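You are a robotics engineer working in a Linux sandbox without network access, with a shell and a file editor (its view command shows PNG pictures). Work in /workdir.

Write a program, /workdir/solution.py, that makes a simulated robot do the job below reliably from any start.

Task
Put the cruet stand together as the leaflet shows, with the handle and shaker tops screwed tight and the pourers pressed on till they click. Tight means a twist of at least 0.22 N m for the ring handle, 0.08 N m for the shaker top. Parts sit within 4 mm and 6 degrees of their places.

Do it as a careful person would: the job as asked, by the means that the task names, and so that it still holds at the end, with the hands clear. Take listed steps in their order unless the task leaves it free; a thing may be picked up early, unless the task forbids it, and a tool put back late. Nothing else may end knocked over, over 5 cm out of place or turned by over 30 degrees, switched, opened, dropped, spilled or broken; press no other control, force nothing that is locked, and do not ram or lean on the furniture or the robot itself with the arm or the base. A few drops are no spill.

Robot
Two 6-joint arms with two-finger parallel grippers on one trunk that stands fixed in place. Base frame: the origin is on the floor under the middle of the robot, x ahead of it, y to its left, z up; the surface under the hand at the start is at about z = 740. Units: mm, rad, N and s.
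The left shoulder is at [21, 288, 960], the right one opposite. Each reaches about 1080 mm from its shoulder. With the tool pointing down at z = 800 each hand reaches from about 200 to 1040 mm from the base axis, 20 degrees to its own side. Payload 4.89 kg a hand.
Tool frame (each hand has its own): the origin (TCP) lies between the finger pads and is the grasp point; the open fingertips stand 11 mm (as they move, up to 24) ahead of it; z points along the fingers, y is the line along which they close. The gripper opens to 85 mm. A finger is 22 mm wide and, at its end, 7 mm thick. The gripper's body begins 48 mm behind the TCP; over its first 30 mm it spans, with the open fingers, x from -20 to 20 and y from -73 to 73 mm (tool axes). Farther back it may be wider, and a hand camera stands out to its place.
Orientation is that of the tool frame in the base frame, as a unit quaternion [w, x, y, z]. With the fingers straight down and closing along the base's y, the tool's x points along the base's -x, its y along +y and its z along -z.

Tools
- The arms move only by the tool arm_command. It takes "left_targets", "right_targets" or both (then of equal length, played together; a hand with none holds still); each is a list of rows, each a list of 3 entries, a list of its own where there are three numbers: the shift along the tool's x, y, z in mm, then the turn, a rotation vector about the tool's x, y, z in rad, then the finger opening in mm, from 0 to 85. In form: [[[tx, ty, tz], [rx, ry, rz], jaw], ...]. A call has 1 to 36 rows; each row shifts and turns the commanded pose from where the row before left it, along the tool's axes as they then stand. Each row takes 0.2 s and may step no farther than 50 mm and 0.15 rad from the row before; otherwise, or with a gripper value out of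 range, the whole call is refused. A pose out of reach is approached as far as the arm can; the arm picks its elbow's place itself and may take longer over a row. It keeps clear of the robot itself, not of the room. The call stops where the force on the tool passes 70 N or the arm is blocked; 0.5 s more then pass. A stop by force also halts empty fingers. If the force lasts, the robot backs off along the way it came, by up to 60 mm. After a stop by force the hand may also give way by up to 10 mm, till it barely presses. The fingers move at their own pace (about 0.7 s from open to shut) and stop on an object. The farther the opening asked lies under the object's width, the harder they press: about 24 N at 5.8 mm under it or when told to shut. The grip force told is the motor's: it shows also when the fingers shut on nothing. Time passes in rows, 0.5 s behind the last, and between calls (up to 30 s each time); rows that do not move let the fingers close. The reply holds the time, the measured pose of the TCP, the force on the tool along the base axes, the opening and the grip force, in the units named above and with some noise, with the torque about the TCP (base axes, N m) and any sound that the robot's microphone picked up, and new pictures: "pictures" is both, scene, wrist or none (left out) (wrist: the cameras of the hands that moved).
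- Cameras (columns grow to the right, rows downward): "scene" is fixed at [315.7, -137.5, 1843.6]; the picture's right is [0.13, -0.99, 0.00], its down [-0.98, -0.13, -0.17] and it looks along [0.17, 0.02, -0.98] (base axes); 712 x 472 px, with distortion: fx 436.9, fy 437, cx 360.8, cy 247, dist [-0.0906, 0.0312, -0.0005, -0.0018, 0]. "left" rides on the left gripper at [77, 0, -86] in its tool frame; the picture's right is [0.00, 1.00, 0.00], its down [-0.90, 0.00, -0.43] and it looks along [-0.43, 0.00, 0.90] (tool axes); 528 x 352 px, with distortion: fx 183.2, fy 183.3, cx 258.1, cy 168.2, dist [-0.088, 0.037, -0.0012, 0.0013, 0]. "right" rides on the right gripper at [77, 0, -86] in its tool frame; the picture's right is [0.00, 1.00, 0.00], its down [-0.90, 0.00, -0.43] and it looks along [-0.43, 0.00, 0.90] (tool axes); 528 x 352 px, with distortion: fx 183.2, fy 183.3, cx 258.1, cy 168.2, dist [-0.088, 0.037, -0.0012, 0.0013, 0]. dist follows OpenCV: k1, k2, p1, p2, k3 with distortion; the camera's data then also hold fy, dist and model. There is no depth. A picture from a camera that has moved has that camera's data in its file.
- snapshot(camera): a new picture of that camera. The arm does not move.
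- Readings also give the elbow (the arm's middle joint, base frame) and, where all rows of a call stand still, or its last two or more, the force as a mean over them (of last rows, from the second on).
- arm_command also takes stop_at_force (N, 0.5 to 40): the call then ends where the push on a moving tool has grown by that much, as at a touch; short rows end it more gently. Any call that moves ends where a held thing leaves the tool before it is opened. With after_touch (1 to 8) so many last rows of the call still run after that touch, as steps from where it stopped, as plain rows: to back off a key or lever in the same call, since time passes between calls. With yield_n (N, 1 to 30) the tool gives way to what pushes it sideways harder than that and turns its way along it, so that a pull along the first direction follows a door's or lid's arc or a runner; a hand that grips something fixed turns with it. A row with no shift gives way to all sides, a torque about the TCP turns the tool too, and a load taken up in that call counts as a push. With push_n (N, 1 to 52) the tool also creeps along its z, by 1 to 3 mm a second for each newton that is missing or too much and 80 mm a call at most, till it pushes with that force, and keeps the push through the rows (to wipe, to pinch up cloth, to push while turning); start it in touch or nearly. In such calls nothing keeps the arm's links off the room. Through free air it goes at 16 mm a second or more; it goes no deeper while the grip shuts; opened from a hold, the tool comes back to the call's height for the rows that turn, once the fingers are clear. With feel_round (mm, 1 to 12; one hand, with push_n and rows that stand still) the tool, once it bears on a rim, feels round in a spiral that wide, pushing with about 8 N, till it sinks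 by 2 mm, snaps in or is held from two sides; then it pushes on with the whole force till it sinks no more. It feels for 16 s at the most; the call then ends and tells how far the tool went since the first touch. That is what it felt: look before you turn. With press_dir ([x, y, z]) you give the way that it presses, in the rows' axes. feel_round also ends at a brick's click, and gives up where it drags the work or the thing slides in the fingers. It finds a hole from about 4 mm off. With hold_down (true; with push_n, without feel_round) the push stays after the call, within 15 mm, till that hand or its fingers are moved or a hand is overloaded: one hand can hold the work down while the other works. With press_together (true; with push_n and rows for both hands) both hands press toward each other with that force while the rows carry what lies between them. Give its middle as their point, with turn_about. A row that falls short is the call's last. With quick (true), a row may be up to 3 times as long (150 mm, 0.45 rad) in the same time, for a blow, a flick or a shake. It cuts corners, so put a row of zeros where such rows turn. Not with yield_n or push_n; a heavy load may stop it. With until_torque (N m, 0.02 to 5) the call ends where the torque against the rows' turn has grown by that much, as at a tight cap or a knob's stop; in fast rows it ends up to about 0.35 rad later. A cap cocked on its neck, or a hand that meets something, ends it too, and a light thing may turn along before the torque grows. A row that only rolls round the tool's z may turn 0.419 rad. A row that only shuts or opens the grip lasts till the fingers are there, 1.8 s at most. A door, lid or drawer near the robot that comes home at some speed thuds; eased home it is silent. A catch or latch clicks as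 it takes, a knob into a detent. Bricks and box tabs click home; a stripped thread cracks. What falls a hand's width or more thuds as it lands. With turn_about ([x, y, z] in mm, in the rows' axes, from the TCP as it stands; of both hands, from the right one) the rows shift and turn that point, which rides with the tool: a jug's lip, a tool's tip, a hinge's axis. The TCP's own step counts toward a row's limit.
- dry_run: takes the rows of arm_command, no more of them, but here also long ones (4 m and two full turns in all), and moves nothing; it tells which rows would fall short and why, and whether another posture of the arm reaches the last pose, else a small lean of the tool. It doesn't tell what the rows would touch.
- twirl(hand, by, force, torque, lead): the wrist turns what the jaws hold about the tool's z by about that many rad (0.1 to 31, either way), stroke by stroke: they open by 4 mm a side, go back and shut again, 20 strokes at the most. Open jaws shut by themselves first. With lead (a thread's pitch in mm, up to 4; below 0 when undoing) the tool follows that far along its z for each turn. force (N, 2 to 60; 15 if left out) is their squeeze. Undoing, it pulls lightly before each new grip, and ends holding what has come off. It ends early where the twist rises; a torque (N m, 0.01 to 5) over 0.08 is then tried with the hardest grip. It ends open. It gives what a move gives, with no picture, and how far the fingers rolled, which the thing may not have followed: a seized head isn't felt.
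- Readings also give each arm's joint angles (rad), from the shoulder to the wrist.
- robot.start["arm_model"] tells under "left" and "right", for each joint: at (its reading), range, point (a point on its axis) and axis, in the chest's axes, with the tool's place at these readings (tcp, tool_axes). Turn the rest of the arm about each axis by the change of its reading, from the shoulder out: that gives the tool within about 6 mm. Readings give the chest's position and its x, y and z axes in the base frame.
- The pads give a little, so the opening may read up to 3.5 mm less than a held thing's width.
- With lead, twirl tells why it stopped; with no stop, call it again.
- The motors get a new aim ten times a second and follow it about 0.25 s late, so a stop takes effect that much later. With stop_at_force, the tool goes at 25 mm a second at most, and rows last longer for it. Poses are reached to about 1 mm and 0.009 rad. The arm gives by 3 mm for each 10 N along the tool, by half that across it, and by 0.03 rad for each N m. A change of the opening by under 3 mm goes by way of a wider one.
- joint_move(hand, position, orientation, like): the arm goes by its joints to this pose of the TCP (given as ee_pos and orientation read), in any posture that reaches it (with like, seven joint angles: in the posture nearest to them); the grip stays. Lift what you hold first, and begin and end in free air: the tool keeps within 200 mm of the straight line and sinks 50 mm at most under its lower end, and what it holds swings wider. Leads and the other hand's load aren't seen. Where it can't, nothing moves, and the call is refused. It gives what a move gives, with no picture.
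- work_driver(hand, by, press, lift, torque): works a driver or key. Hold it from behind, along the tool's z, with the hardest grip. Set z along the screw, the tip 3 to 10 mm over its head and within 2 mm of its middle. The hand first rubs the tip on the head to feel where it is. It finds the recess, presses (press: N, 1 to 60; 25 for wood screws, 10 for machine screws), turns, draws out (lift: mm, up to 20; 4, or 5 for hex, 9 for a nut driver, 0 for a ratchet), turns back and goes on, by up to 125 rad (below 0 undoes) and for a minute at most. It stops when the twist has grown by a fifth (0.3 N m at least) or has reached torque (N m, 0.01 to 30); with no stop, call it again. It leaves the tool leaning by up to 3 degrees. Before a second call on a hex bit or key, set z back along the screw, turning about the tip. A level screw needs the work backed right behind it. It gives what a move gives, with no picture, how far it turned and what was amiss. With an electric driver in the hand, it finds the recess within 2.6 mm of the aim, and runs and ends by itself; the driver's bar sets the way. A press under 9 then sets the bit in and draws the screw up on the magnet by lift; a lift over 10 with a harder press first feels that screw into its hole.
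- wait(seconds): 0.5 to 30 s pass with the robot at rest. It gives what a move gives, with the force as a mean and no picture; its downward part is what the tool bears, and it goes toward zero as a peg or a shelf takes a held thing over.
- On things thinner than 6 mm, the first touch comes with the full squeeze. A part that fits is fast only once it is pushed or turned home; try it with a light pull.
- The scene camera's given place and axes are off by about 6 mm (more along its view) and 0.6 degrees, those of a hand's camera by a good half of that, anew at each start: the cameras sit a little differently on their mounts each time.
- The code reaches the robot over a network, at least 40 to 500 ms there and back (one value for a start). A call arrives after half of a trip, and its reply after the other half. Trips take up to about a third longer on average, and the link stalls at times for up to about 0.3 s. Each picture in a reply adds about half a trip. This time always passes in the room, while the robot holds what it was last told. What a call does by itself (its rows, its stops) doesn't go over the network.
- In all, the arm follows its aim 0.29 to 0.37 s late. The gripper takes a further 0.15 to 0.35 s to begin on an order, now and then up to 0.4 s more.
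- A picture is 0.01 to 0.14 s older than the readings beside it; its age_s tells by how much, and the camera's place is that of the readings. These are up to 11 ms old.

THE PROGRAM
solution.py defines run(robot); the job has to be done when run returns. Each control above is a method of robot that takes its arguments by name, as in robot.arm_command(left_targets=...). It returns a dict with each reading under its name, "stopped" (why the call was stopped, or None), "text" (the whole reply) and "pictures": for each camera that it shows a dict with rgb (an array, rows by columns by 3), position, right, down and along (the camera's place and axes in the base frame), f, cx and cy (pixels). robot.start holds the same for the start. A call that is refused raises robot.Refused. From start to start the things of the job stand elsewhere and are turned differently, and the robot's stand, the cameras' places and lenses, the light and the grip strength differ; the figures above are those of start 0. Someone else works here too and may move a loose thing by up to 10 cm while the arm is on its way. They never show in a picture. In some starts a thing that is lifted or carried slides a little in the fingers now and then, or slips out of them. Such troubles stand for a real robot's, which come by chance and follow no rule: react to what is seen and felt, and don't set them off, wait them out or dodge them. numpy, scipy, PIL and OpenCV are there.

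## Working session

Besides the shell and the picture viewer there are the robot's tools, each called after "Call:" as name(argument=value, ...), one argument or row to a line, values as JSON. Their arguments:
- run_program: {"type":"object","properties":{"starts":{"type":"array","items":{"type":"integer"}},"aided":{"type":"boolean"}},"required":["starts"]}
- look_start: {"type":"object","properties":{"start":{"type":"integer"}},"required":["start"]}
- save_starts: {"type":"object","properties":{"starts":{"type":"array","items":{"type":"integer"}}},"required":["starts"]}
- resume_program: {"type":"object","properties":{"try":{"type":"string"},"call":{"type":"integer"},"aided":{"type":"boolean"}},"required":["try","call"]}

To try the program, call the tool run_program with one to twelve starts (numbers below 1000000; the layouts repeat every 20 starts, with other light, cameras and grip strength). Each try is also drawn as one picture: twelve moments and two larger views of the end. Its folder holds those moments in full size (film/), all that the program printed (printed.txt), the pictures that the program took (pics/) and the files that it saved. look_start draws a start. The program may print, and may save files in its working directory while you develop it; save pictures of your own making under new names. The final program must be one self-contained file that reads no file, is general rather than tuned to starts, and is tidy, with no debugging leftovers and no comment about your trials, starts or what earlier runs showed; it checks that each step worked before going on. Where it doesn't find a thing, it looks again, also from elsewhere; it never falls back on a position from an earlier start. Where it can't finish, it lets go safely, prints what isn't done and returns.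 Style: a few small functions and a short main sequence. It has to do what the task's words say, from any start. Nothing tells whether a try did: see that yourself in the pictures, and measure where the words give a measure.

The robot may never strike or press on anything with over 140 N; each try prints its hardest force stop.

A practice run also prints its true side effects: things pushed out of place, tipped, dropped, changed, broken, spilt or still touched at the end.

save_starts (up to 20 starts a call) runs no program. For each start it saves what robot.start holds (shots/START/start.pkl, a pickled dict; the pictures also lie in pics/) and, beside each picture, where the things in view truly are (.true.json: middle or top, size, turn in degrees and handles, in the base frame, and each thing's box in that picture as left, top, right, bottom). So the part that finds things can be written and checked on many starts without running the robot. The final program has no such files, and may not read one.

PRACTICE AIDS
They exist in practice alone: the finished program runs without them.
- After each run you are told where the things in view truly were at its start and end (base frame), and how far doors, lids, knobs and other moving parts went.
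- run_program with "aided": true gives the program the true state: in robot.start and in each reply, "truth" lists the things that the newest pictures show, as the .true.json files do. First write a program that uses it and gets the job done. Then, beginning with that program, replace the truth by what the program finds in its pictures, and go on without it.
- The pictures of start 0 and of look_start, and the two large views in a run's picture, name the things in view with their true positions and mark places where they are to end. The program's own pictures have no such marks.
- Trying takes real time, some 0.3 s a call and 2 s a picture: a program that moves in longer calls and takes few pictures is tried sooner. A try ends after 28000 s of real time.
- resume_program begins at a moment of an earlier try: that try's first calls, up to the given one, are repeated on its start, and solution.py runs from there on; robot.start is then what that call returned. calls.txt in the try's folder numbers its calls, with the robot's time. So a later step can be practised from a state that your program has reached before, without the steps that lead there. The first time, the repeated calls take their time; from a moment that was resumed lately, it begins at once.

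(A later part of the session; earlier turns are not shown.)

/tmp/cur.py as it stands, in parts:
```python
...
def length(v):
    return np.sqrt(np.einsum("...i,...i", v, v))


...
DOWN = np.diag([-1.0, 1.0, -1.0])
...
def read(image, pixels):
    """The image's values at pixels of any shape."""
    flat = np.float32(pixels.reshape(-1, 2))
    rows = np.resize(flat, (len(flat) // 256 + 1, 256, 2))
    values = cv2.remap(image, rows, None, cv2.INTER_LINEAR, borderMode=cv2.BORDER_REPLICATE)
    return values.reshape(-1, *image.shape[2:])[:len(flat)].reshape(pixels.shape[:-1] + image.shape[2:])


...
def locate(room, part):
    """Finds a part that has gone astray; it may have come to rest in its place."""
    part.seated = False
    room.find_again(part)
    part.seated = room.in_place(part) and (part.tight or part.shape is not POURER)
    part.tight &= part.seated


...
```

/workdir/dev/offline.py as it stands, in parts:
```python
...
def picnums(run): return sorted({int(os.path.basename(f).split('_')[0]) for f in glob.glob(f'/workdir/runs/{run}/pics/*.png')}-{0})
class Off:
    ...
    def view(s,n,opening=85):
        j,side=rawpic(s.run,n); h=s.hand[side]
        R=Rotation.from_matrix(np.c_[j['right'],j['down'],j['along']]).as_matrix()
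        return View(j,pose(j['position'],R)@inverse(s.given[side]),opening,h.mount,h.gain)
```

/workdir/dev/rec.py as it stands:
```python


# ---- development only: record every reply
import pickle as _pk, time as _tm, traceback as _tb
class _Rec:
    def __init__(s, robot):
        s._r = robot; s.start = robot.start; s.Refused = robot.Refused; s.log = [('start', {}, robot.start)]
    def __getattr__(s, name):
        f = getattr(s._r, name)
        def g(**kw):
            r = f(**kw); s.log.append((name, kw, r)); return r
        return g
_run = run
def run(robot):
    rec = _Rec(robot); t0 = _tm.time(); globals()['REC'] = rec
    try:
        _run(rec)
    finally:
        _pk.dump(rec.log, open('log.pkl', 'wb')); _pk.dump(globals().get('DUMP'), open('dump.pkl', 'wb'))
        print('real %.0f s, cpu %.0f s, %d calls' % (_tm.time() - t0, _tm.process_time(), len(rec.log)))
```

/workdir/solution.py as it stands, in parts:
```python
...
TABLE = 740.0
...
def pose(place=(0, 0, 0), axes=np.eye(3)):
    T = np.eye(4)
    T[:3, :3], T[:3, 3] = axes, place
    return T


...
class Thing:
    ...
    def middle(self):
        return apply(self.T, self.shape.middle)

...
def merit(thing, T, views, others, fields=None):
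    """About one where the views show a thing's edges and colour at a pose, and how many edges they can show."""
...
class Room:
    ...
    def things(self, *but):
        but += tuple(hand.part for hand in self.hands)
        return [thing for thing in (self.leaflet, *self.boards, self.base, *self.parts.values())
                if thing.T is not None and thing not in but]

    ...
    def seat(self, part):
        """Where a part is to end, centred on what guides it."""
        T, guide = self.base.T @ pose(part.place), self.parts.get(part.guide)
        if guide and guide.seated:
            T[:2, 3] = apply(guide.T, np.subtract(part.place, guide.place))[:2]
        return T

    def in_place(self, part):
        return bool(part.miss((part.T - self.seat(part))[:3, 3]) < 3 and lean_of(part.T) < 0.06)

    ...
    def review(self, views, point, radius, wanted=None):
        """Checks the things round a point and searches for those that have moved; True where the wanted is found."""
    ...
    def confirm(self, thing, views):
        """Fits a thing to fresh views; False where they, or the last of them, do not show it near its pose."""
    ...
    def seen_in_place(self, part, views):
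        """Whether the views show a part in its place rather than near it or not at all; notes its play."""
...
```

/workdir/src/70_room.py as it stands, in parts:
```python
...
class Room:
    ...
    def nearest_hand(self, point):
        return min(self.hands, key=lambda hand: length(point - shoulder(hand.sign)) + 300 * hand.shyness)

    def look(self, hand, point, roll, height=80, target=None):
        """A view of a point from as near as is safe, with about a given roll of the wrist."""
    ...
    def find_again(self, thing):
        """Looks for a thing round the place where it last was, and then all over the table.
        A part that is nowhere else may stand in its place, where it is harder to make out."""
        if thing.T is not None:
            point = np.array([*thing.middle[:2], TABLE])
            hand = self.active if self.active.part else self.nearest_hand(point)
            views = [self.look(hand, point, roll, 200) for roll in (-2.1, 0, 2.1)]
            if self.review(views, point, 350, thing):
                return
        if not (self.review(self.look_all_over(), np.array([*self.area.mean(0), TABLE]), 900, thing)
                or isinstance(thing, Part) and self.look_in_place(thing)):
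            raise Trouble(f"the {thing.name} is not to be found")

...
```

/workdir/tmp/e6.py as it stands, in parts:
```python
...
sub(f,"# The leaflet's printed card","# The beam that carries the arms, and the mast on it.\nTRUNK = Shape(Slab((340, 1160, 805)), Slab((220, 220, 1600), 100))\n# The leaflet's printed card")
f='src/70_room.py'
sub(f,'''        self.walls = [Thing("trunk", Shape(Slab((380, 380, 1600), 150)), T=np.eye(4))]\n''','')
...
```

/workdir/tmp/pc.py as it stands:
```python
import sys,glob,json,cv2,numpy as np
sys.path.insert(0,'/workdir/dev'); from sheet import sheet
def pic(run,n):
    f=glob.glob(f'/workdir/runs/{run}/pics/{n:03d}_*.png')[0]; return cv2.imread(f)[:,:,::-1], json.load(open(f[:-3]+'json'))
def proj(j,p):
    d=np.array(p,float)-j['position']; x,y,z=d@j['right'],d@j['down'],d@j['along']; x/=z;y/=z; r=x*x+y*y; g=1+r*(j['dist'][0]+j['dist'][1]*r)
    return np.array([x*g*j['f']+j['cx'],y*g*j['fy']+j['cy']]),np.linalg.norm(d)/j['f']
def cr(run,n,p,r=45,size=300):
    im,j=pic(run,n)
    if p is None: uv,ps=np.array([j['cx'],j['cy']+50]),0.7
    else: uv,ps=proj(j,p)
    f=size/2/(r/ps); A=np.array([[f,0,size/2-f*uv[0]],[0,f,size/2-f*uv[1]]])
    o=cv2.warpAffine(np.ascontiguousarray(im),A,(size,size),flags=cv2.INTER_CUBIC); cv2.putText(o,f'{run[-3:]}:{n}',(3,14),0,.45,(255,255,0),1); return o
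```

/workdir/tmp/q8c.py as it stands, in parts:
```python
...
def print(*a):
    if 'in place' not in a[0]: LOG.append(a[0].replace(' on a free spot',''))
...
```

```bash
cd /workdir; cat > tmp/a509.py <<'E'
exec(open('tmp/pc.py').read())
run='041_start509'
ims=[cr(run,n,[519,49,764],75,330) for n in (58,61,76,80,99,102,104,148,150,153,194,197)]
rows=[np.hstack(ims[i:i+4]) for i in range(0,12,4)]
cv2.imwrite('tmp/a509.png',np.vstack(rows)[:,:,::-1])
E
python3 tmp/a509.py; sed -n 58,80p runs/041_start509/calls.txt | tr '\n' ';'
```

```text
58 150.2 s arm_command;59 152.8 s arm_command;60 153.9 s arm_command;61 155.0 s arm_command;62 157.1 s arm_command;63 158.2 s arm_command;64 159.2 s arm_command;65 161.2 s arm_command;66 162.9 s arm_command;67 180.4 s arm_command;68 182.0 s arm_command;69 199.5 s arm_command;70 201.2 s arm_command;71 210.1 s arm_command;72 211.2 s arm_command;73 212.8 s arm_command;74 214.5 s arm_command;75 220.3 s arm_command;76 222.1 s arm_command;77 227.2 s arm_command;78 228.2 s arm_command;79 233.5 s arm_command;80 234.6 s arm_command;
```

View /workdir/tmp/a509.png

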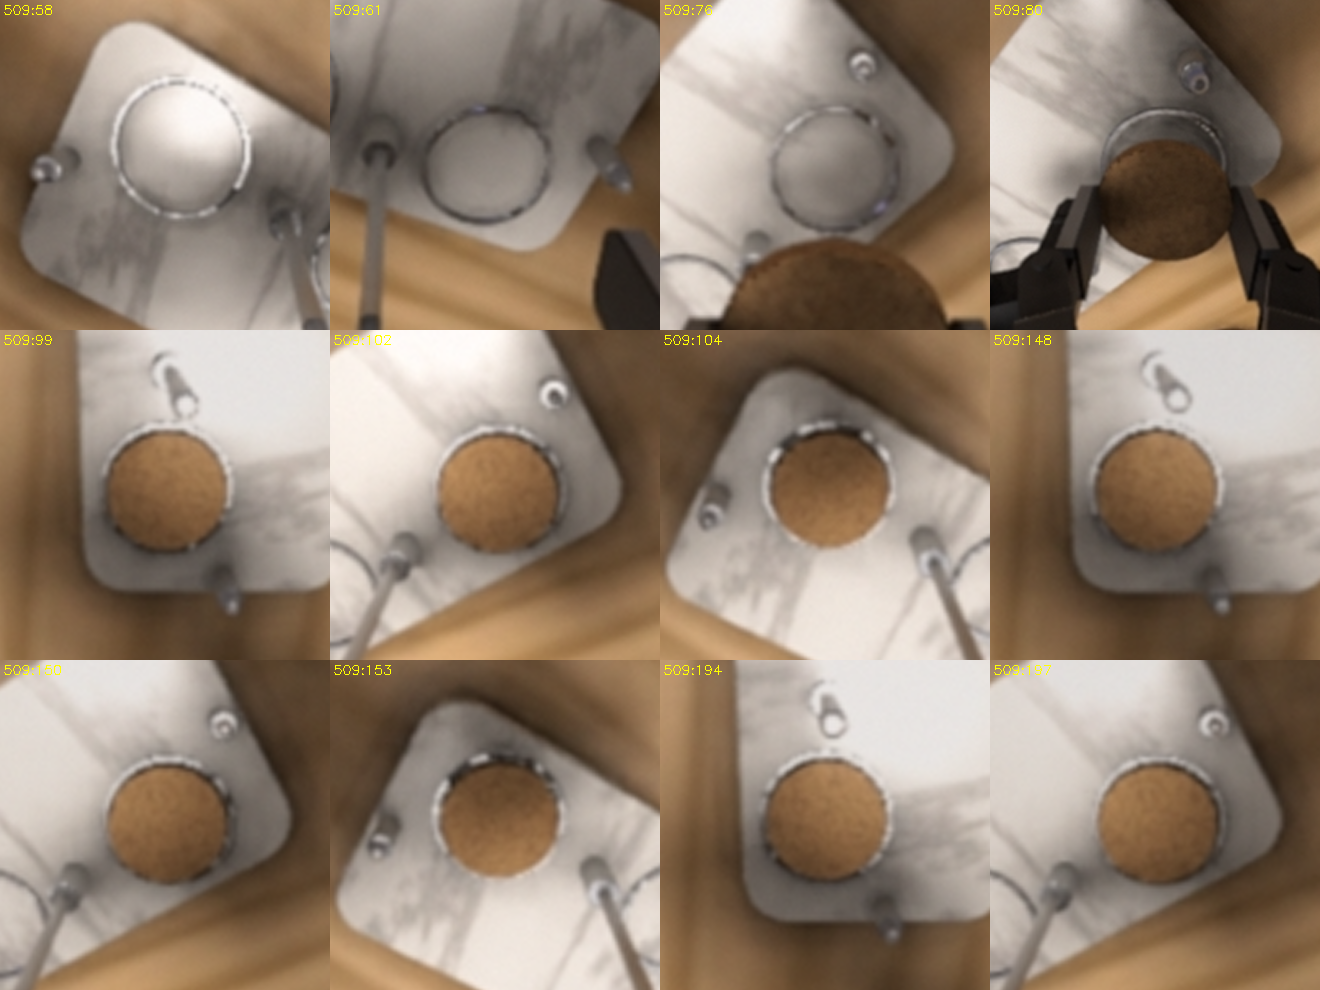

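```bash
cd /workdir; cat > tmp/b509.py <<'E'
exec(open('dev/offline.py').read())
o=Off('041_start509'); room=o.room
print(room.confirm(room.base,[o.view(58),o.view(61)]), room.base.T[:3,3])
part=room.parts['left coaster']; print(part.middle, room.seat(part)[:3,3])
B=room.base.T.copy()
for tag,refit in (('stale',False),('refit',True)):
  for ns in ((99,102,104),(148,150,153)):
    room.base.T=B.copy(); part.T=pose([*room.seat(part)[:2,3],TABLE]); views=[o.view(n) for n in ns]
    print(tag,'base merit',merit(room.base,room.base.T,views,room.things(room.base)))
    if refit: print(room.confirm(room.base,views),room.base.T[:3,3],np.degrees(np.arctan2(room.base.T[1,0],room.base.T[0,0])))
    print(tag,room.review(views,np.array([*part.middle[:2],TABLE]),350,part),part.middle,room.in_place(part))
    print('  look_in_place',room.seen_in_place(part,[o.view(n) for n in (137,139,141)]))
E
timeout 500 python3 tmp/b509.py
cat > dev/ex17.py <<'E'


def run(robot):
    s = robot.start
    print(s["text"][:900])
    r = robot.snapshot(camera="left")
    for t in r.get("truth", []):
        if "coaster" in str(t) or "base" in str(t): print(t)
E
cat mk.sh; cat dev/ex17.py > solution.py
```

```text
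True [504.52  -5.98 740.  ]
[381.71 189.06 744.5 ] [524.66  47.76 760.  ]
stale base merit (np.float64(0.5126702785491943), 1814)
stale False [524.66  47.76 744.5 ] False
  look_in_place False
stale base merit (np.float64(0.5259057879447937), 1810)
stale False [524.66  47.76 744.5 ] False
  look_in_place False
refit base merit (np.float64(0.5126702785491943), 1814)
True [500.94  -5.23 740.  ] -84.25884212971471
refit False [524.66  47.76 744.5 ] False
  look_in_place True
refit base merit (np.float64(0.5259057879447937), 1810)
True [501.    -5.31 740.  ] -84.19843719128035
refit False [524.66  47.76 744.5 ] False
  look_in_place True
#!/bin/bash
# mk.sh file...: solution.py from the sources plus dev files
cat src/*.py "$@" dev/rec.py > solution.py; python3 -m py_compile solution.py
```

Call:
resume_program(
  try="041_start509",
  call=66,
  aided=true,
)

```text
start 509: the program ran to its end; ended at 163 s after 1 calls; force stops 0; side effects: cruet coaster is still touched; picture: runs/043_start509/film.png
truly, at the start (base frame, mm): marble cruet base middle [504.0, -5.0, 816.0], turned -86.0 degrees; ring gallery middle [534.0, 401.0, 754.0], turned 35.0 degrees; wooden stem middle [723.0, 223.0, 791.0], turned -88.0 degrees; cork coaster middle [381.0, 190.0, 744.0], turned -30.0 degrees; green oil cruet middle [705.0, -140.0, 800.0], turned 103.0 degrees; cork coaster middle [689.0, -25.0, 744.0], turned 37.0 degrees; red vinegar cruet middle [827.0, -277.0, 764.0], turned 88.0 degrees; white salt shaker middle [708.0, -406.0, 775.0], turned 8.0 degrees; black pepper shaker middle [438.0, -221.0, 775.0], turned 59.0 degrees; yellow mustard pot middle [633.0, -239.0, 776.0], turned 101.0 degrees; blue pot liner middle [426.0, -159.0, 756.0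], turned -91.0 degrees; yellow pot lid middle [393.0, -325.0, 754.0], turned 174.0 degrees; ring handle middle [679.0, 105.0, 768.0], turned -55.0 degrees; green pourer middle [527.0, -248.0, 769.0], turned -157.0 degrees; red pourer middle [578.0, -331.0, 769.0], turned -33.0 degrees; shaker top middle [554.0, -424.0, 747.0], turned 113.0 degrees
truly, at the end (base frame, mm): marble cruet base middle [504.0, -5.0, 816.0], turned -86.0 degrees; ring gallery middle [534.0, 401.0, 754.0], turned 35.0 degrees; wooden stem middle [723.0, 223.0, 791.0], turned -88.0 degrees; cork coaster middle [524.0, 49.0, 767.0], turned -56.0 degrees; green oil cruet middle [705.0, -140.0, 800.0], turned 103.0 degrees; cork coaster middle [689.0, -25.0, 744.0], turned 37.0 degrees; red vinegar cruet middle [827.0, -277.0, 764.0], turned 88.0 degrees; white salt shaker middle [708.0, -406.0, 775.0], turned 8.0 degrees; black pepper shaker middle [438.0, -221.0, 775.0], turned 59.0 degrees; yellow mustard pot middle [633.0, -239.0, 776.0], turned 101.0 degrees; blue pot liner middle [426.0, -159.0, 756.0], turned -91.0 degrees; yellow pot lid middle [393.0, -325.0, 754.0], turned 174.0 degrees; ring handle middle [679.0, 105.0, 768.0], turned -55.0 degrees; green pourer middle [527.0, -248.0, 769.0], turned -157.0 degrees; red pourer middle [578.0, -331.0, 769.0], turned -33.0 degrees; shaker top middle [554.0, -424.0, 747.0], turned 113.0 degrees
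time: 162.9
left_ee_pos: [523.9, 49.0, 787.3]
left_orientation: [0.001, 0.347, 0.938, -0.002]
left_force: [1.0, 0.3, 0.9]
left_moment: [-0.04, 0.01, 0.0]
left_opening: 52.2
left_finger_force: 36.1
left_joint angles: [0.445, 0.543, 0.0, 1.878, 2.424, 1.566, -0.264]
left_elbow: [254.3, 319.7, 1321.9]
right_ee_pos: [419.6, -478.9, 1089.3]
right_orientation: [0.002, 0.0, 1.0, -0.001]
right_force: [-0.6, 0.9, -0.5]
right_moment: [0.02, 0.0, -0.01]
right_opening: 84.9
right_finger_force: 0.0
right_joint angles: [-0.539, -0.368, 0.0, 2.005, 1.641, 1.571, -0.539]
right_elbow: [-69.3, -334.6, 1356.2]
left joints allow a turn about the tool's z of: [2.793, -3.316]
chest position: [-0.1, -0.0, 959.9]
chest axes: [[1.0, 0.0, 0.0], [0.0, 1.0, 0.0], [0.0, 0.0, 1.0]]
stopped in row 5 (left hand): the force on the tool changed by as much as was asked; the commanded pose now lies on the row's line, as fa
{'name': 'marble cruet base', 'centre': [504.0, -5.0, 816.0], 'size': [206.0, 126.0, 153.0], 'yaw': -86.0, 'tilt': 0, 'foot_top_z': [740.0, 893.0]}
{'name': 'cork coaster', 'centre': [524.0, 49.0, 767.0], 'size': [53.0, 53.0, 9.0], 'yaw': -56.0, 'tilt': 5, 'foot_top_z': [759.0, 774.0]}
{'name': 'cork coaster', 'centre': [689.0, -25.0, 744.0], 'size': [53.0, 53.0, 9.0], 'yaw': 37.0, 'tilt': 0, 'foot_top_z': [740.0, 749.0]}
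```

```bash
cd /workdir; cat > solution.py <<'E'
def run(robot):
    s = robot.start
    print(s["left_ee_pos"], s["left_force"], s["left_opening"], s["text"][s["text"].index("chest axes"):][60:])
    r = robot.snapshot(camera="left")
    for t in r.get("truth", []):
        if "coaster" in str(t) or "base" in str(t): print(t)
E
```

```text
(no output)
```

Call:
resume_program(
  try="041_start509",
  call=67,
  aided=true,
)

```text
start 509: the program ran to its end; ended at 181 s after 1 calls; force stops 0; side effects: cruet coaster is still touched; picture: runs/044_start509/film.png
truly, at the start (base frame, mm): marble cruet base middle [504.0, -5.0, 816.0], turned -86.0 degrees; ring gallery middle [534.0, 401.0, 754.0], turned 35.0 degrees; wooden stem middle [723.0, 223.0, 791.0], turned -88.0 degrees; cork coaster middle [381.0, 190.0, 744.0], turned -30.0 degrees; green oil cruet middle [705.0, -140.0, 800.0], turned 103.0 degrees; cork coaster middle [689.0, -25.0, 744.0], turned 37.0 degrees; red vinegar cruet middle [827.0, -277.0, 764.0], turned 88.0 degrees; white salt shaker middle [708.0, -406.0, 775.0], turned 8.0 degrees; black pepper shaker middle [438.0, -221.0, 775.0], turned 59.0 degrees; yellow mustard pot middle [633.0, -239.0, 776.0], turned 101.0 degrees; blue pot liner middle [426.0, -159.0, 756.0], turned -91.0 degrees; yellow pot lid middle [393.0, -325.0, 754.0], turned 174.0 degrees; ring handle middle [679.0, 105.0, 768.0], turned -55.0 degrees; green pourer middle [527.0, -248.0, 769.0], turned -157.0 degrees; red pourer middle [578.0, -331.0, 769.0], turned -33.0 degrees; shaker top middle [554.0, -424.0, 747.0], turned 113.0 degrees
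truly, at the end (base frame, mm): marble cruet base middle [503.0, -5.0, 816.0], turned -86.0 degrees; ring gallery middle [534.0, 401.0, 754.0], turned 35.0 degrees; wooden stem middle [723.0, 223.0, 791.0], turned -88.0 degrees; cork coaster middle [523.0, 50.0, 766.0], turned -52.0 degrees; green oil cruet middle [705.0, -140.0, 800.0], turned 103.0 degrees; cork coaster middle [689.0, -25.0, 744.0], turned 37.0 degrees; red vinegar cruet middle [827.0, -277.0, 764.0], turned 88.0 degrees; white salt shaker middle [708.0, -406.0, 775.0], turned 8.0 degrees; black pepper shaker middle [438.0, -221.0, 775.0], turned 59.0 degrees; yellow mustard pot middle [633.0, -239.0, 776.0], turned 101.0 degrees; blue pot liner middle [426.0, -159.0, 756.0], turned -91.0 degrees; yellow pot lid middle [393.0, -325.0, 754.0], turned 174.0 degrees; ring handle middle [679.0, 105.0, 768.0], turned -55.0 degrees; green pourer middle [527.0, -248.0, 769.0], turned -157.0 degrees; red pourer middle [578.0, -331.0, 769.0], turned -33.0 degrees; shaker top middle [554.0, -424.0, 747.0], turned 113.0 degrees
[523.2, 50.7, 787.2] [3.6, -1.0, 7.1] 52.1 0.0, 1.0]]
{'name': 'marble cruet base', 'centre': [503.0, -5.0, 816.0], 'size': [206.0, 126.0, 153.0], 'yaw': -86.0, 'tilt': 0, 'foot_top_z': [740.0, 893.0]}
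{'name': 'cork coaster', 'centre': [523.0, 50.0, 766.0], 'size': [53.0, 53.0, 9.0], 'yaw': -52.0, 'tilt': 5, 'foot_top_z': [760.0, 773.0]}
{'name': 'cork coaster', 'centre': [689.0, -25.0, 744.0], 'size': [53.0, 53.0, 9.0], 'yaw': 37.0, 'tilt': 0, 'foot_top_z': [740.0, 749.0]}
```

Call:
resume_program(
  try="041_start509",
  call=70,
  aided=true,
)

```text
start 509: the program ran to its end; ended at 202 s after 1 calls; force stops 0; side effects: cruet coaster is still touched; picture: runs/045_start509/film.png
truly, at the start (base frame, mm): marble cruet base middle [504.0, -5.0, 816.0], turned -86.0 degrees; ring gallery middle [534.0, 401.0, 754.0], turned 35.0 degrees; wooden stem middle [723.0, 223.0, 791.0], turned -88.0 degrees; cork coaster middle [381.0, 190.0, 744.0], turned -30.0 degrees; green oil cruet middle [705.0, -140.0, 800.0], turned 103.0 degrees; cork coaster middle [689.0, -25.0, 744.0], turned 37.0 degrees; red vinegar cruet middle [827.0, -277.0, 764.0], turned 88.0 degrees; white salt shaker middle [708.0, -406.0, 775.0], turned 8.0 degrees; black pepper shaker middle [438.0, -221.0, 775.0], turned 59.0 degrees; yellow mustard pot middle [633.0, -239.0, 776.0], turned 101.0 degrees; blue pot liner middle [426.0, -159.0, 756.0], turned -91.0 degrees; yellow pot lid middle [393.0, -325.0, 754.0], turned 174.0 degrees; ring handle middle [679.0, 105.0, 768.0], turned -55.0 degrees; green pourer middle [527.0, -248.0, 769.0], turned -157.0 degrees; red pourer middle [578.0, -331.0, 769.0], turned -33.0 degrees; shaker top middle [554.0, -424.0, 747.0], turned 113.0 degrees
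truly, at the end (base frame, mm): marble cruet base middle [501.0, -4.0, 816.0], turned -85.0 degrees; ring gallery middle [534.0, 401.0, 754.0], turned 35.0 degrees; wooden stem middle [723.0, 223.0, 791.0], turned -88.0 degrees; cork coaster middle [523.0, 51.0, 767.0], turned -50.0 degrees; green oil cruet middle [705.0, -140.0, 800.0], turned 103.0 degrees; cork coaster middle [689.0, -25.0, 744.0], turned 37.0 degrees; red vinegar cruet middle [827.0, -277.0, 764.0], turned 88.0 degrees; white salt shaker middle [708.0, -406.0, 775.0], turned 8.0 degrees; black pepper shaker middle [438.0, -221.0, 775.0], turned 59.0 degrees; yellow mustard pot middle [633.0, -239.0, 776.0], turned 101.0 degrees; blue pot liner middle [426.0, -159.0, 756.0], turned -91.0 degrees; yellow pot lid middle [393.0, -325.0, 754.0], turned 174.0 degrees; ring handle middle [679.0, 105.0, 768.0], turned -55.0 degrees; green pourer middle [527.0, -248.0, 769.0], turned -157.0 degrees; red pourer middle [578.0, -331.0, 769.0], turned -33.0 degrees; shaker top middle [554.0, -424.0, 747.0], turned 113.0 degrees
[523.7, 51.0, 787.9] [0.7, 0.6, 2.3] 51.8 0]]
stopped in row 5 (left hand): the force on the tool changed by as much as was asked; the commanded pose now lies on the row's line, as far along as the tool got
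{'name': 'marble cruet base', 'centre': [501.0, -4.0, 816.0], 'size': [206.0, 126.0, 153.0], 'yaw': -85.0, 'tilt': 0, 'foot_top_z': [740.0, 893.0]}
{'name': 'cork coaster', 'centre': [523.0, 51.0, 767.0], 'size': [53.0, 53.0, 9.0], 'yaw': -50.0, 'tilt': 6, 'foot_top_z': [759.0, 775.0]}
{'name': 'cork coaster', 'centre': [689.0, -25.0, 744.0], 'size': [53.0, 53.0, 9.0], 'yaw': 37.0, 'tilt': 0, 'foot_top_z': [740.0, 749.0]}
```

```bash
cd /workdir; python3 - <<'E'
p='src/70_room.py'
s=open(p).read()
old='''        """Looks for a thing round the place where it last was, and then all over the table.
        A part that is nowhere else may stand in its place, where it is harder to make out."""
        if thing.T is not None:
            point = np.array([*thing.middle[:2], TABLE])
            hand = self.active if self.active.part else self.nearest_hand(point)
            views = [self.look(hand, point, roll, 200) for roll in (-2.1, 0, 2.1)]
'''
new='''        """Looks for a thing round the place where it last was, and then all over the table. A part that was lost
        at the stand may have shifted the base, and may stand in its place, where it is harder to make out."""
        if thing.T is not None:
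            point = np.array([*thing.middle[:2], TABLE])
            hand = self.active if self.active.part else self.nearest_hand(point)
            views = [self.look(hand, point, roll, 200) for roll in (-2.1, 0, 2.1)]
            if thing is not self.base and length(self.base.T[:3, 3] - point) < 140:
                self.confirm(self.base, views)
                self.measured_by = None
'''
assert old in s
open(p,'w').write(s.replace(old,new))
E
cat src/*.py > solution.py; python3 -m py_compile solution.py; awk 'length>120' src/*.py; cat tmp/meas.py; head -c 900 tmp/end036.txt; cat dev/ex16.py | head -3; ls dev; cat dev/rec.py
```

```text
import numpy as np,sys
P={'ga':[(0,-1.3+0,793)],'st':[(0,24.3,840)],'co':[(-52,24.3,764),(52,24.3,764)],'gc':[(-52,24.3,820)],'rc':[(52,24.3,820)],'sa':[(-66,-26,795)],'pe':[(66,-26,795)],'po':[(0,-29.8,787)],'li':[(0,-29.8,797)],'ld':[(0,-29.8,835)],'ha':[(0,24.3,911)],'gp':[(-52,24.3,881)],'rp':[(52,24.3,881)],'to':[(-66,-26,830),(66,-26,830)]}
P['ga']=[(0,(-54.8+51.3)/2,793)]
for line in open(sys.argv[1]):
    if not line.strip(): continue
    name,rest=line.split(':'); items=[i.split() for i in rest.split(';')]
    bx,by,bh=map(float,items[0]); c,s=np.cos(np.radians(bh)),np.sin(np.radians(bh)); out=[];worst=0
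    for it in items[1:]:
        k=it[0]; x,y,z=map(float,it[1:4]); l=np.array([c*(x-bx)+s*(y-by),-s*(x-bx)+c*(y-by),z])
        e=min(np.linalg.norm(l-p) for p in P[k]); worst=max(worst,e); out.append('%s %.1f'%(k,e))
        if len(it)>4: out[-1]+='/%+d°'%((float(it[4])-bh+90)%180-90)
    print(name,'worst %.1f |'%worst,' '.join(out))
414: 647 191 -92; ga 645 191 793 -92; st 672 190 840; co 674 243 764; gc 673 242 820; co 670 138 764; rc 671 138 820; sa 622 257 795; pe 619 126 795; po 617 192 787; li 617 191 797; ld 617 192 835; ha 672 190 911 -93; gp 673 242 881; rp 671 138 881; to 622 257 830
442: 522 43 -72; ga 521 42 793 -72; st 546 51 840; co 562 0 764; gc 530 99 820; co 529 100 764; rc 562 1 820; sa 477 96 795; pe 518 -28 795; po 494 32 787; li 494 32 797; ld 494 32 835; ha 546 50 911 -68; gp 530 99 881; rp 562 1 881; to 477 96 830
444: 625 5 -95; ga 623 4 793 -95; st 649 3 840; co 645 -49 764; gc 655 55 820; co 653 54 764; rc 645 -49 820; sa 604 72 795; pe 593 -60 795; po 595 7 787; li 595 7 797; ld 595 7 835; ha 649 3 911 -97; gp 655 55 881; rp 645 -49 881; to 593 -60 830
445: 571 107 15; ga 571 105 793 14; st 565 131 840; co 514 118 764; gc 515 118 820; co 615 144 764; rc 615 144 820; sa 513 65 795; pe 641 98

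def run(robot):
cal0.py
cork.py
dbg.py
ed.py
ex1.py
ex10.py
ex11.py
ex12.py
ex13.py
ex14.py
ex15.py
ex16.py
ex17.py
ex2.py
ex3.py
ex4.py
ex5.py
ex6.py
ex7.py
ex8.py
ex9.py
exlib.py
final.py
flip.py
geo.py
hand0.py
handle.py
handle2.py
offline.py
rec.py
res.py
sheet.py
tools.py


# ---- development only: record every reply
import pickle as _pk, time as _tm, traceback as _tb
class _Rec:
    def __init__(s, robot):
        s._r = robot; s.start = robot.start; s.Refused = robot.Refused; s.log = [('start', {}, robot.start)]
    def __getattr__(s, name):
        f = getattr(s._r, name)
        def g(**kw):
            r = f(**kw); s.log.append((name, kw, r)); return r
        return g
_run = run
def run(robot):
    rec = _Rec(robot); t0 = _tm.time(); globals()['REC'] = rec
    try:
        _run(rec)
    finally:
        _pk.dump(rec.log, open('log.pkl', 'wb')); _pk.dump(globals().get('DUMP'), open('dump.pkl', 'wb'))
        print('real %.0f s, cpu %.0f s, %d calls' % (_tm.time() - t0, _tm.process_time(), len(rec.log)))
```

```bash
cd /workdir; cat > tmp/end041.txt <<'E'
503: 426 183 165; ga 427 186 793 165; st 419 160 840; co 469 147 764; gc 470 146 820; co 369 174 764; rc 369 174 820; sa 496 193 795; pe 370 226 795; po 433 212 787; ld 434 213 835; ha 419 160 911 164; gp 470 146 881; rp 369 174 881; to 496 193 830; to 370 226 830
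507: 569 91 -88; ga 567 90 793 -88; st 594 91 840; co 595 39 764; gc 591 144 820; co 591 144 764; rc 595 40 820; sa 541 155 795; pe 545 22 795; po 538 89 787; li 539 89 797; ld 539 88 835; ha 593 92 911 -87; gp 591 144 881; rp 595 40 881; to 541 155 830
510: 736 150 -90; ga 734 149 793 -90; st 760 150 840; co 760 98 764; gc 760 200 820; co 760 202 764; rc 760 98 820; sa 709 216 795; pe 711 84 795; po 706 150 787; li 707 150 797; ld 707 150 835; ha 761 150 911 89; gp 760 200 881; rp 760 98 881; to 709 216 830
514: 647 191 -92; ga 645 191 793 -92; st 672 191 840; co 674 242 764; gc 675 242 820; co 670 137 764; rc 670 137 820; sa 622 258 795; pe 619 126 795; po 618 191 787; li 618 191 797; ld 619 191 835; ha 672 190 911 -92; gp 675 242 881; rp 670 137 881; to 622 258 830
506: 738 90 -178; ga 738 92 793 -178; st 740 66 840; co 792 69 764; gc 792 67 820; co 688 63 764; rc 687 62 820; sa 803 118 795; pe 671 114 795; po 738 120 787; ld 739 120 835; ha 739 66 911 -178; gp 792 66 881; rp 687 62 881; to 671 114 830; to 803 118 830
502: 586 50 -90; ga 584 50 793 -90; st 611 49 840; co 611 -2 764; gc 611 102 820; co 610 102 764; rc 611 -2 820; sa 560 115 795; pe 561 -15 795; po 557 51 787; li 557 51 797; ld 557 51 835; ha 611 50 911 -88; gp 611 102 881; rp 611 -2 881; to 560 115 830
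500: 609 -6 -90; ga 607 -6 793 -90; st 633 -6 840; co 633 -58 764; gc 634 45 820; co 634 46 764; rc 633 -58 820; sa 582 60 795; pe 583 -71 795; po 579 -5 787; li 578 -4 797; ld 578 -5 835; ha 634 -6 911 88; gp 634 45 881; rp 633 -58 881; to 582 60 830
501: 657 113 167; ga 657 115 793 168; st 651 89 840; co 703 78 764; gc 702 77 820; co 600 101 764; rc 601 101 820; sa 728 125 795; pe 597 153 795; po 664 141 787; li 663 141 797; ld 664 140 835; ha 651 89 911 166; gp 702 77 881; rp 601 101 881; to 728 125 830
504: 625 5 -95; ga 623 4 793 -94; st 649 3 840; co 645 -49 764; gc 654 55 820; rc 645 -49 820; sa 604 72 795; pe 594 -59 795; po 596 8 787; li 597 8 797; ld 596 8 835; ha 650 3 911 -94; gp 654 55 881; rp 645 -49 881; to 594 -59 830; to 604 72 830
516: 616 146 -90; ga 615 146 793 -90; st 642 146 840; co 641 94 764; gc 641 197 820; co 641 198 764; rc 641 94 820; sa 590 212 795; pe 590 82 795; po 587 146 787; li 588 146 797; ld 588 147 835; ha 641 146 911 89; gp 641 197 881; rp 641 94 881; to 590 212 830
517: 644 -1 -101; ga 642 0 793 -102; st 668 -6 840; co 679 44 764; gc 678 45 820; co 657 -58 764; rc 659 -57 820; sa 632 69 795; pe 606 -60 795; po 616 5 787; li 616 5 797; ld 615 5 835; ha 668 -6 911 76; gp 678 45 881; rp 659 -57 881; to 632 69 830
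E
python3 tmp/meas.py tmp/end041.txt
cat > tmp/c509.py <<'E'
exec(open('dev/offline.py').read())
o=Off('041_start509'); room=o.room
room.confirm(room.base,[o.view(58),o.view(61)]); part=room.parts['left coaster']
room.active=room.hands[0]; room.hands[0].T=pose([523,50,830],DOWN)
seq=iter([n for n in picnums(o.run) if n>=99]); room.look=lambda *a,**k: o.view(next(seq))
part.T=pose([523,50,TABLE]); t=time.time(); locate(room,part); print(part.seated,part.middle,room.base.T[:3,3],next(seq),time.time()-t)
E
timeout 500 python3 tmp/c509.py
```

```text
503 worst 2.0 | ga 1.4/+0° st 0.9 co 1.3 gc 0.1 co 1.1 rc 1.1 sa 2.0 pe 1.3 po 0.7 ld 1.2 ha 0.9/-1° gp 0.1 rp 1.1 to 2.0 to 1.3
507 worst 2.2 | ga 1.0/+0° st 1.1 co 0.9 gc 0.5 co 0.5 rc 0.2 sa 1.1 pe 2.2 po 1.6 li 1.0 ld 2.0 ha 0.3/+1° gp 0.5 rp 0.2 to 1.1
510 worst 2.0 | ga 1.0/+0° st 0.3 co 0.3 gc 2.0 co 0.3 rc 0.3 sa 1.0 pe 1.0 po 0.2 li 0.8 ld 0.8 ha 0.7/-1° gp 2.0 rp 0.3 to 1.0
514 worst 2.1 | ga 0.3/+0° st 1.1 co 0.9 gc 1.9 co 1.3 rc 1.3 sa 1.3 pe 0.3 po 1.3 li 1.3 ld 2.1 ha 0.7/+0° gp 1.9 rp 1.3 to 1.3
506 worst 2.1 | ga 0.3/+0° st 1.2 co 1.9 gc 1.3 co 1.4 rc 1.9 sa 0.3 pe 0.3 po 1.1 ld 2.1 ha 0.3/+0° gp 1.9 rp 1.9 to 0.3 to 0.3
502 worst 1.4 | ga 0.2/+0° st 1.2 co 0.7 gc 0.7 co 0.3 rc 0.7 sa 1.0 pe 1.4 po 1.3 li 1.3 ld 1.3 ha 0.7/+2° gp 0.7 rp 0.7 to 1.0
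500 worst 2.3 | ga 0.2/+0° st 0.3 co 0.3 gc 1.2 co 0.7 rc 0.3 sa 1.0 pe 1.0 po 1.0 li 2.3 ld 1.6 ha 0.7/-2° gp 1.2 rp 0.3 to 1.0
501 worst 2.1 | ga 0.5/+1° st 0.6 co 0.9 gc 0.7 co 0.9 rc 0.1 sa 1.7 pe 1.6 po 1.1 li 1.3 ld 2.1 ha 0.6/-1° gp 0.7 rp 0.1 to 1.7
504 worst 1.7 | ga 1.2/+1° st 0.2 co 0.3 gc 0.4 rc 0.3 sa 1.3 pe 0.8 po 0.8 li 1.7 ld 0.8 ha 0.8/+1° gp 0.4 rp 0.3 to 0.8 to 1.3
516 worst 2.1 | ga 0.8/+0° st 1.7 co 0.7 gc 1.2 co 0.7 rc 0.7 sa 0.0 pe 2.0 po 0.8 li 1.8 ld 2.1 ha 0.7/-1° gp 1.2 rp 0.7 to 0.0
517 worst 1.9 | ga 0.7/-1° st 0.4 co 1.9 gc 0.5 co 1.6 rc 1.1 sa 1.0 pe 0.8 po 1.3 li 1.3 ld 0.4 ha 0.4/-3° gp 0.5 rp 1.1 to 1.0
True [519.35  49.76 764.5 ] [500.94  -5.23 740.  ] 148 9.254469871520996
```

```bash
cd /workdir; cat src/*.py > solution.py; python3 -m py_compile solution.py; cp solution.py tmp/solution_046.py; diff tmp/solution_041.py solution.py
```

```text
1351,1352c1351,1352
<         """Looks for a thing round the place where it last was, and then all over the table.
<         A part that is nowhere else may stand in its place, where it is harder to make out."""
---
>         """Looks for a thing round the place where it last was, and then all over the table. A part that was lost
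>         at the stand may have shifted the base, and may stand in its place, where it is harder to make out."""
1356a1357,1359
>             if thing is not self.base and length(self.base.T[:3, 3] - point) < 140:
>                 self.confirm(self.base, views)
>                 self.measured_by = None
```

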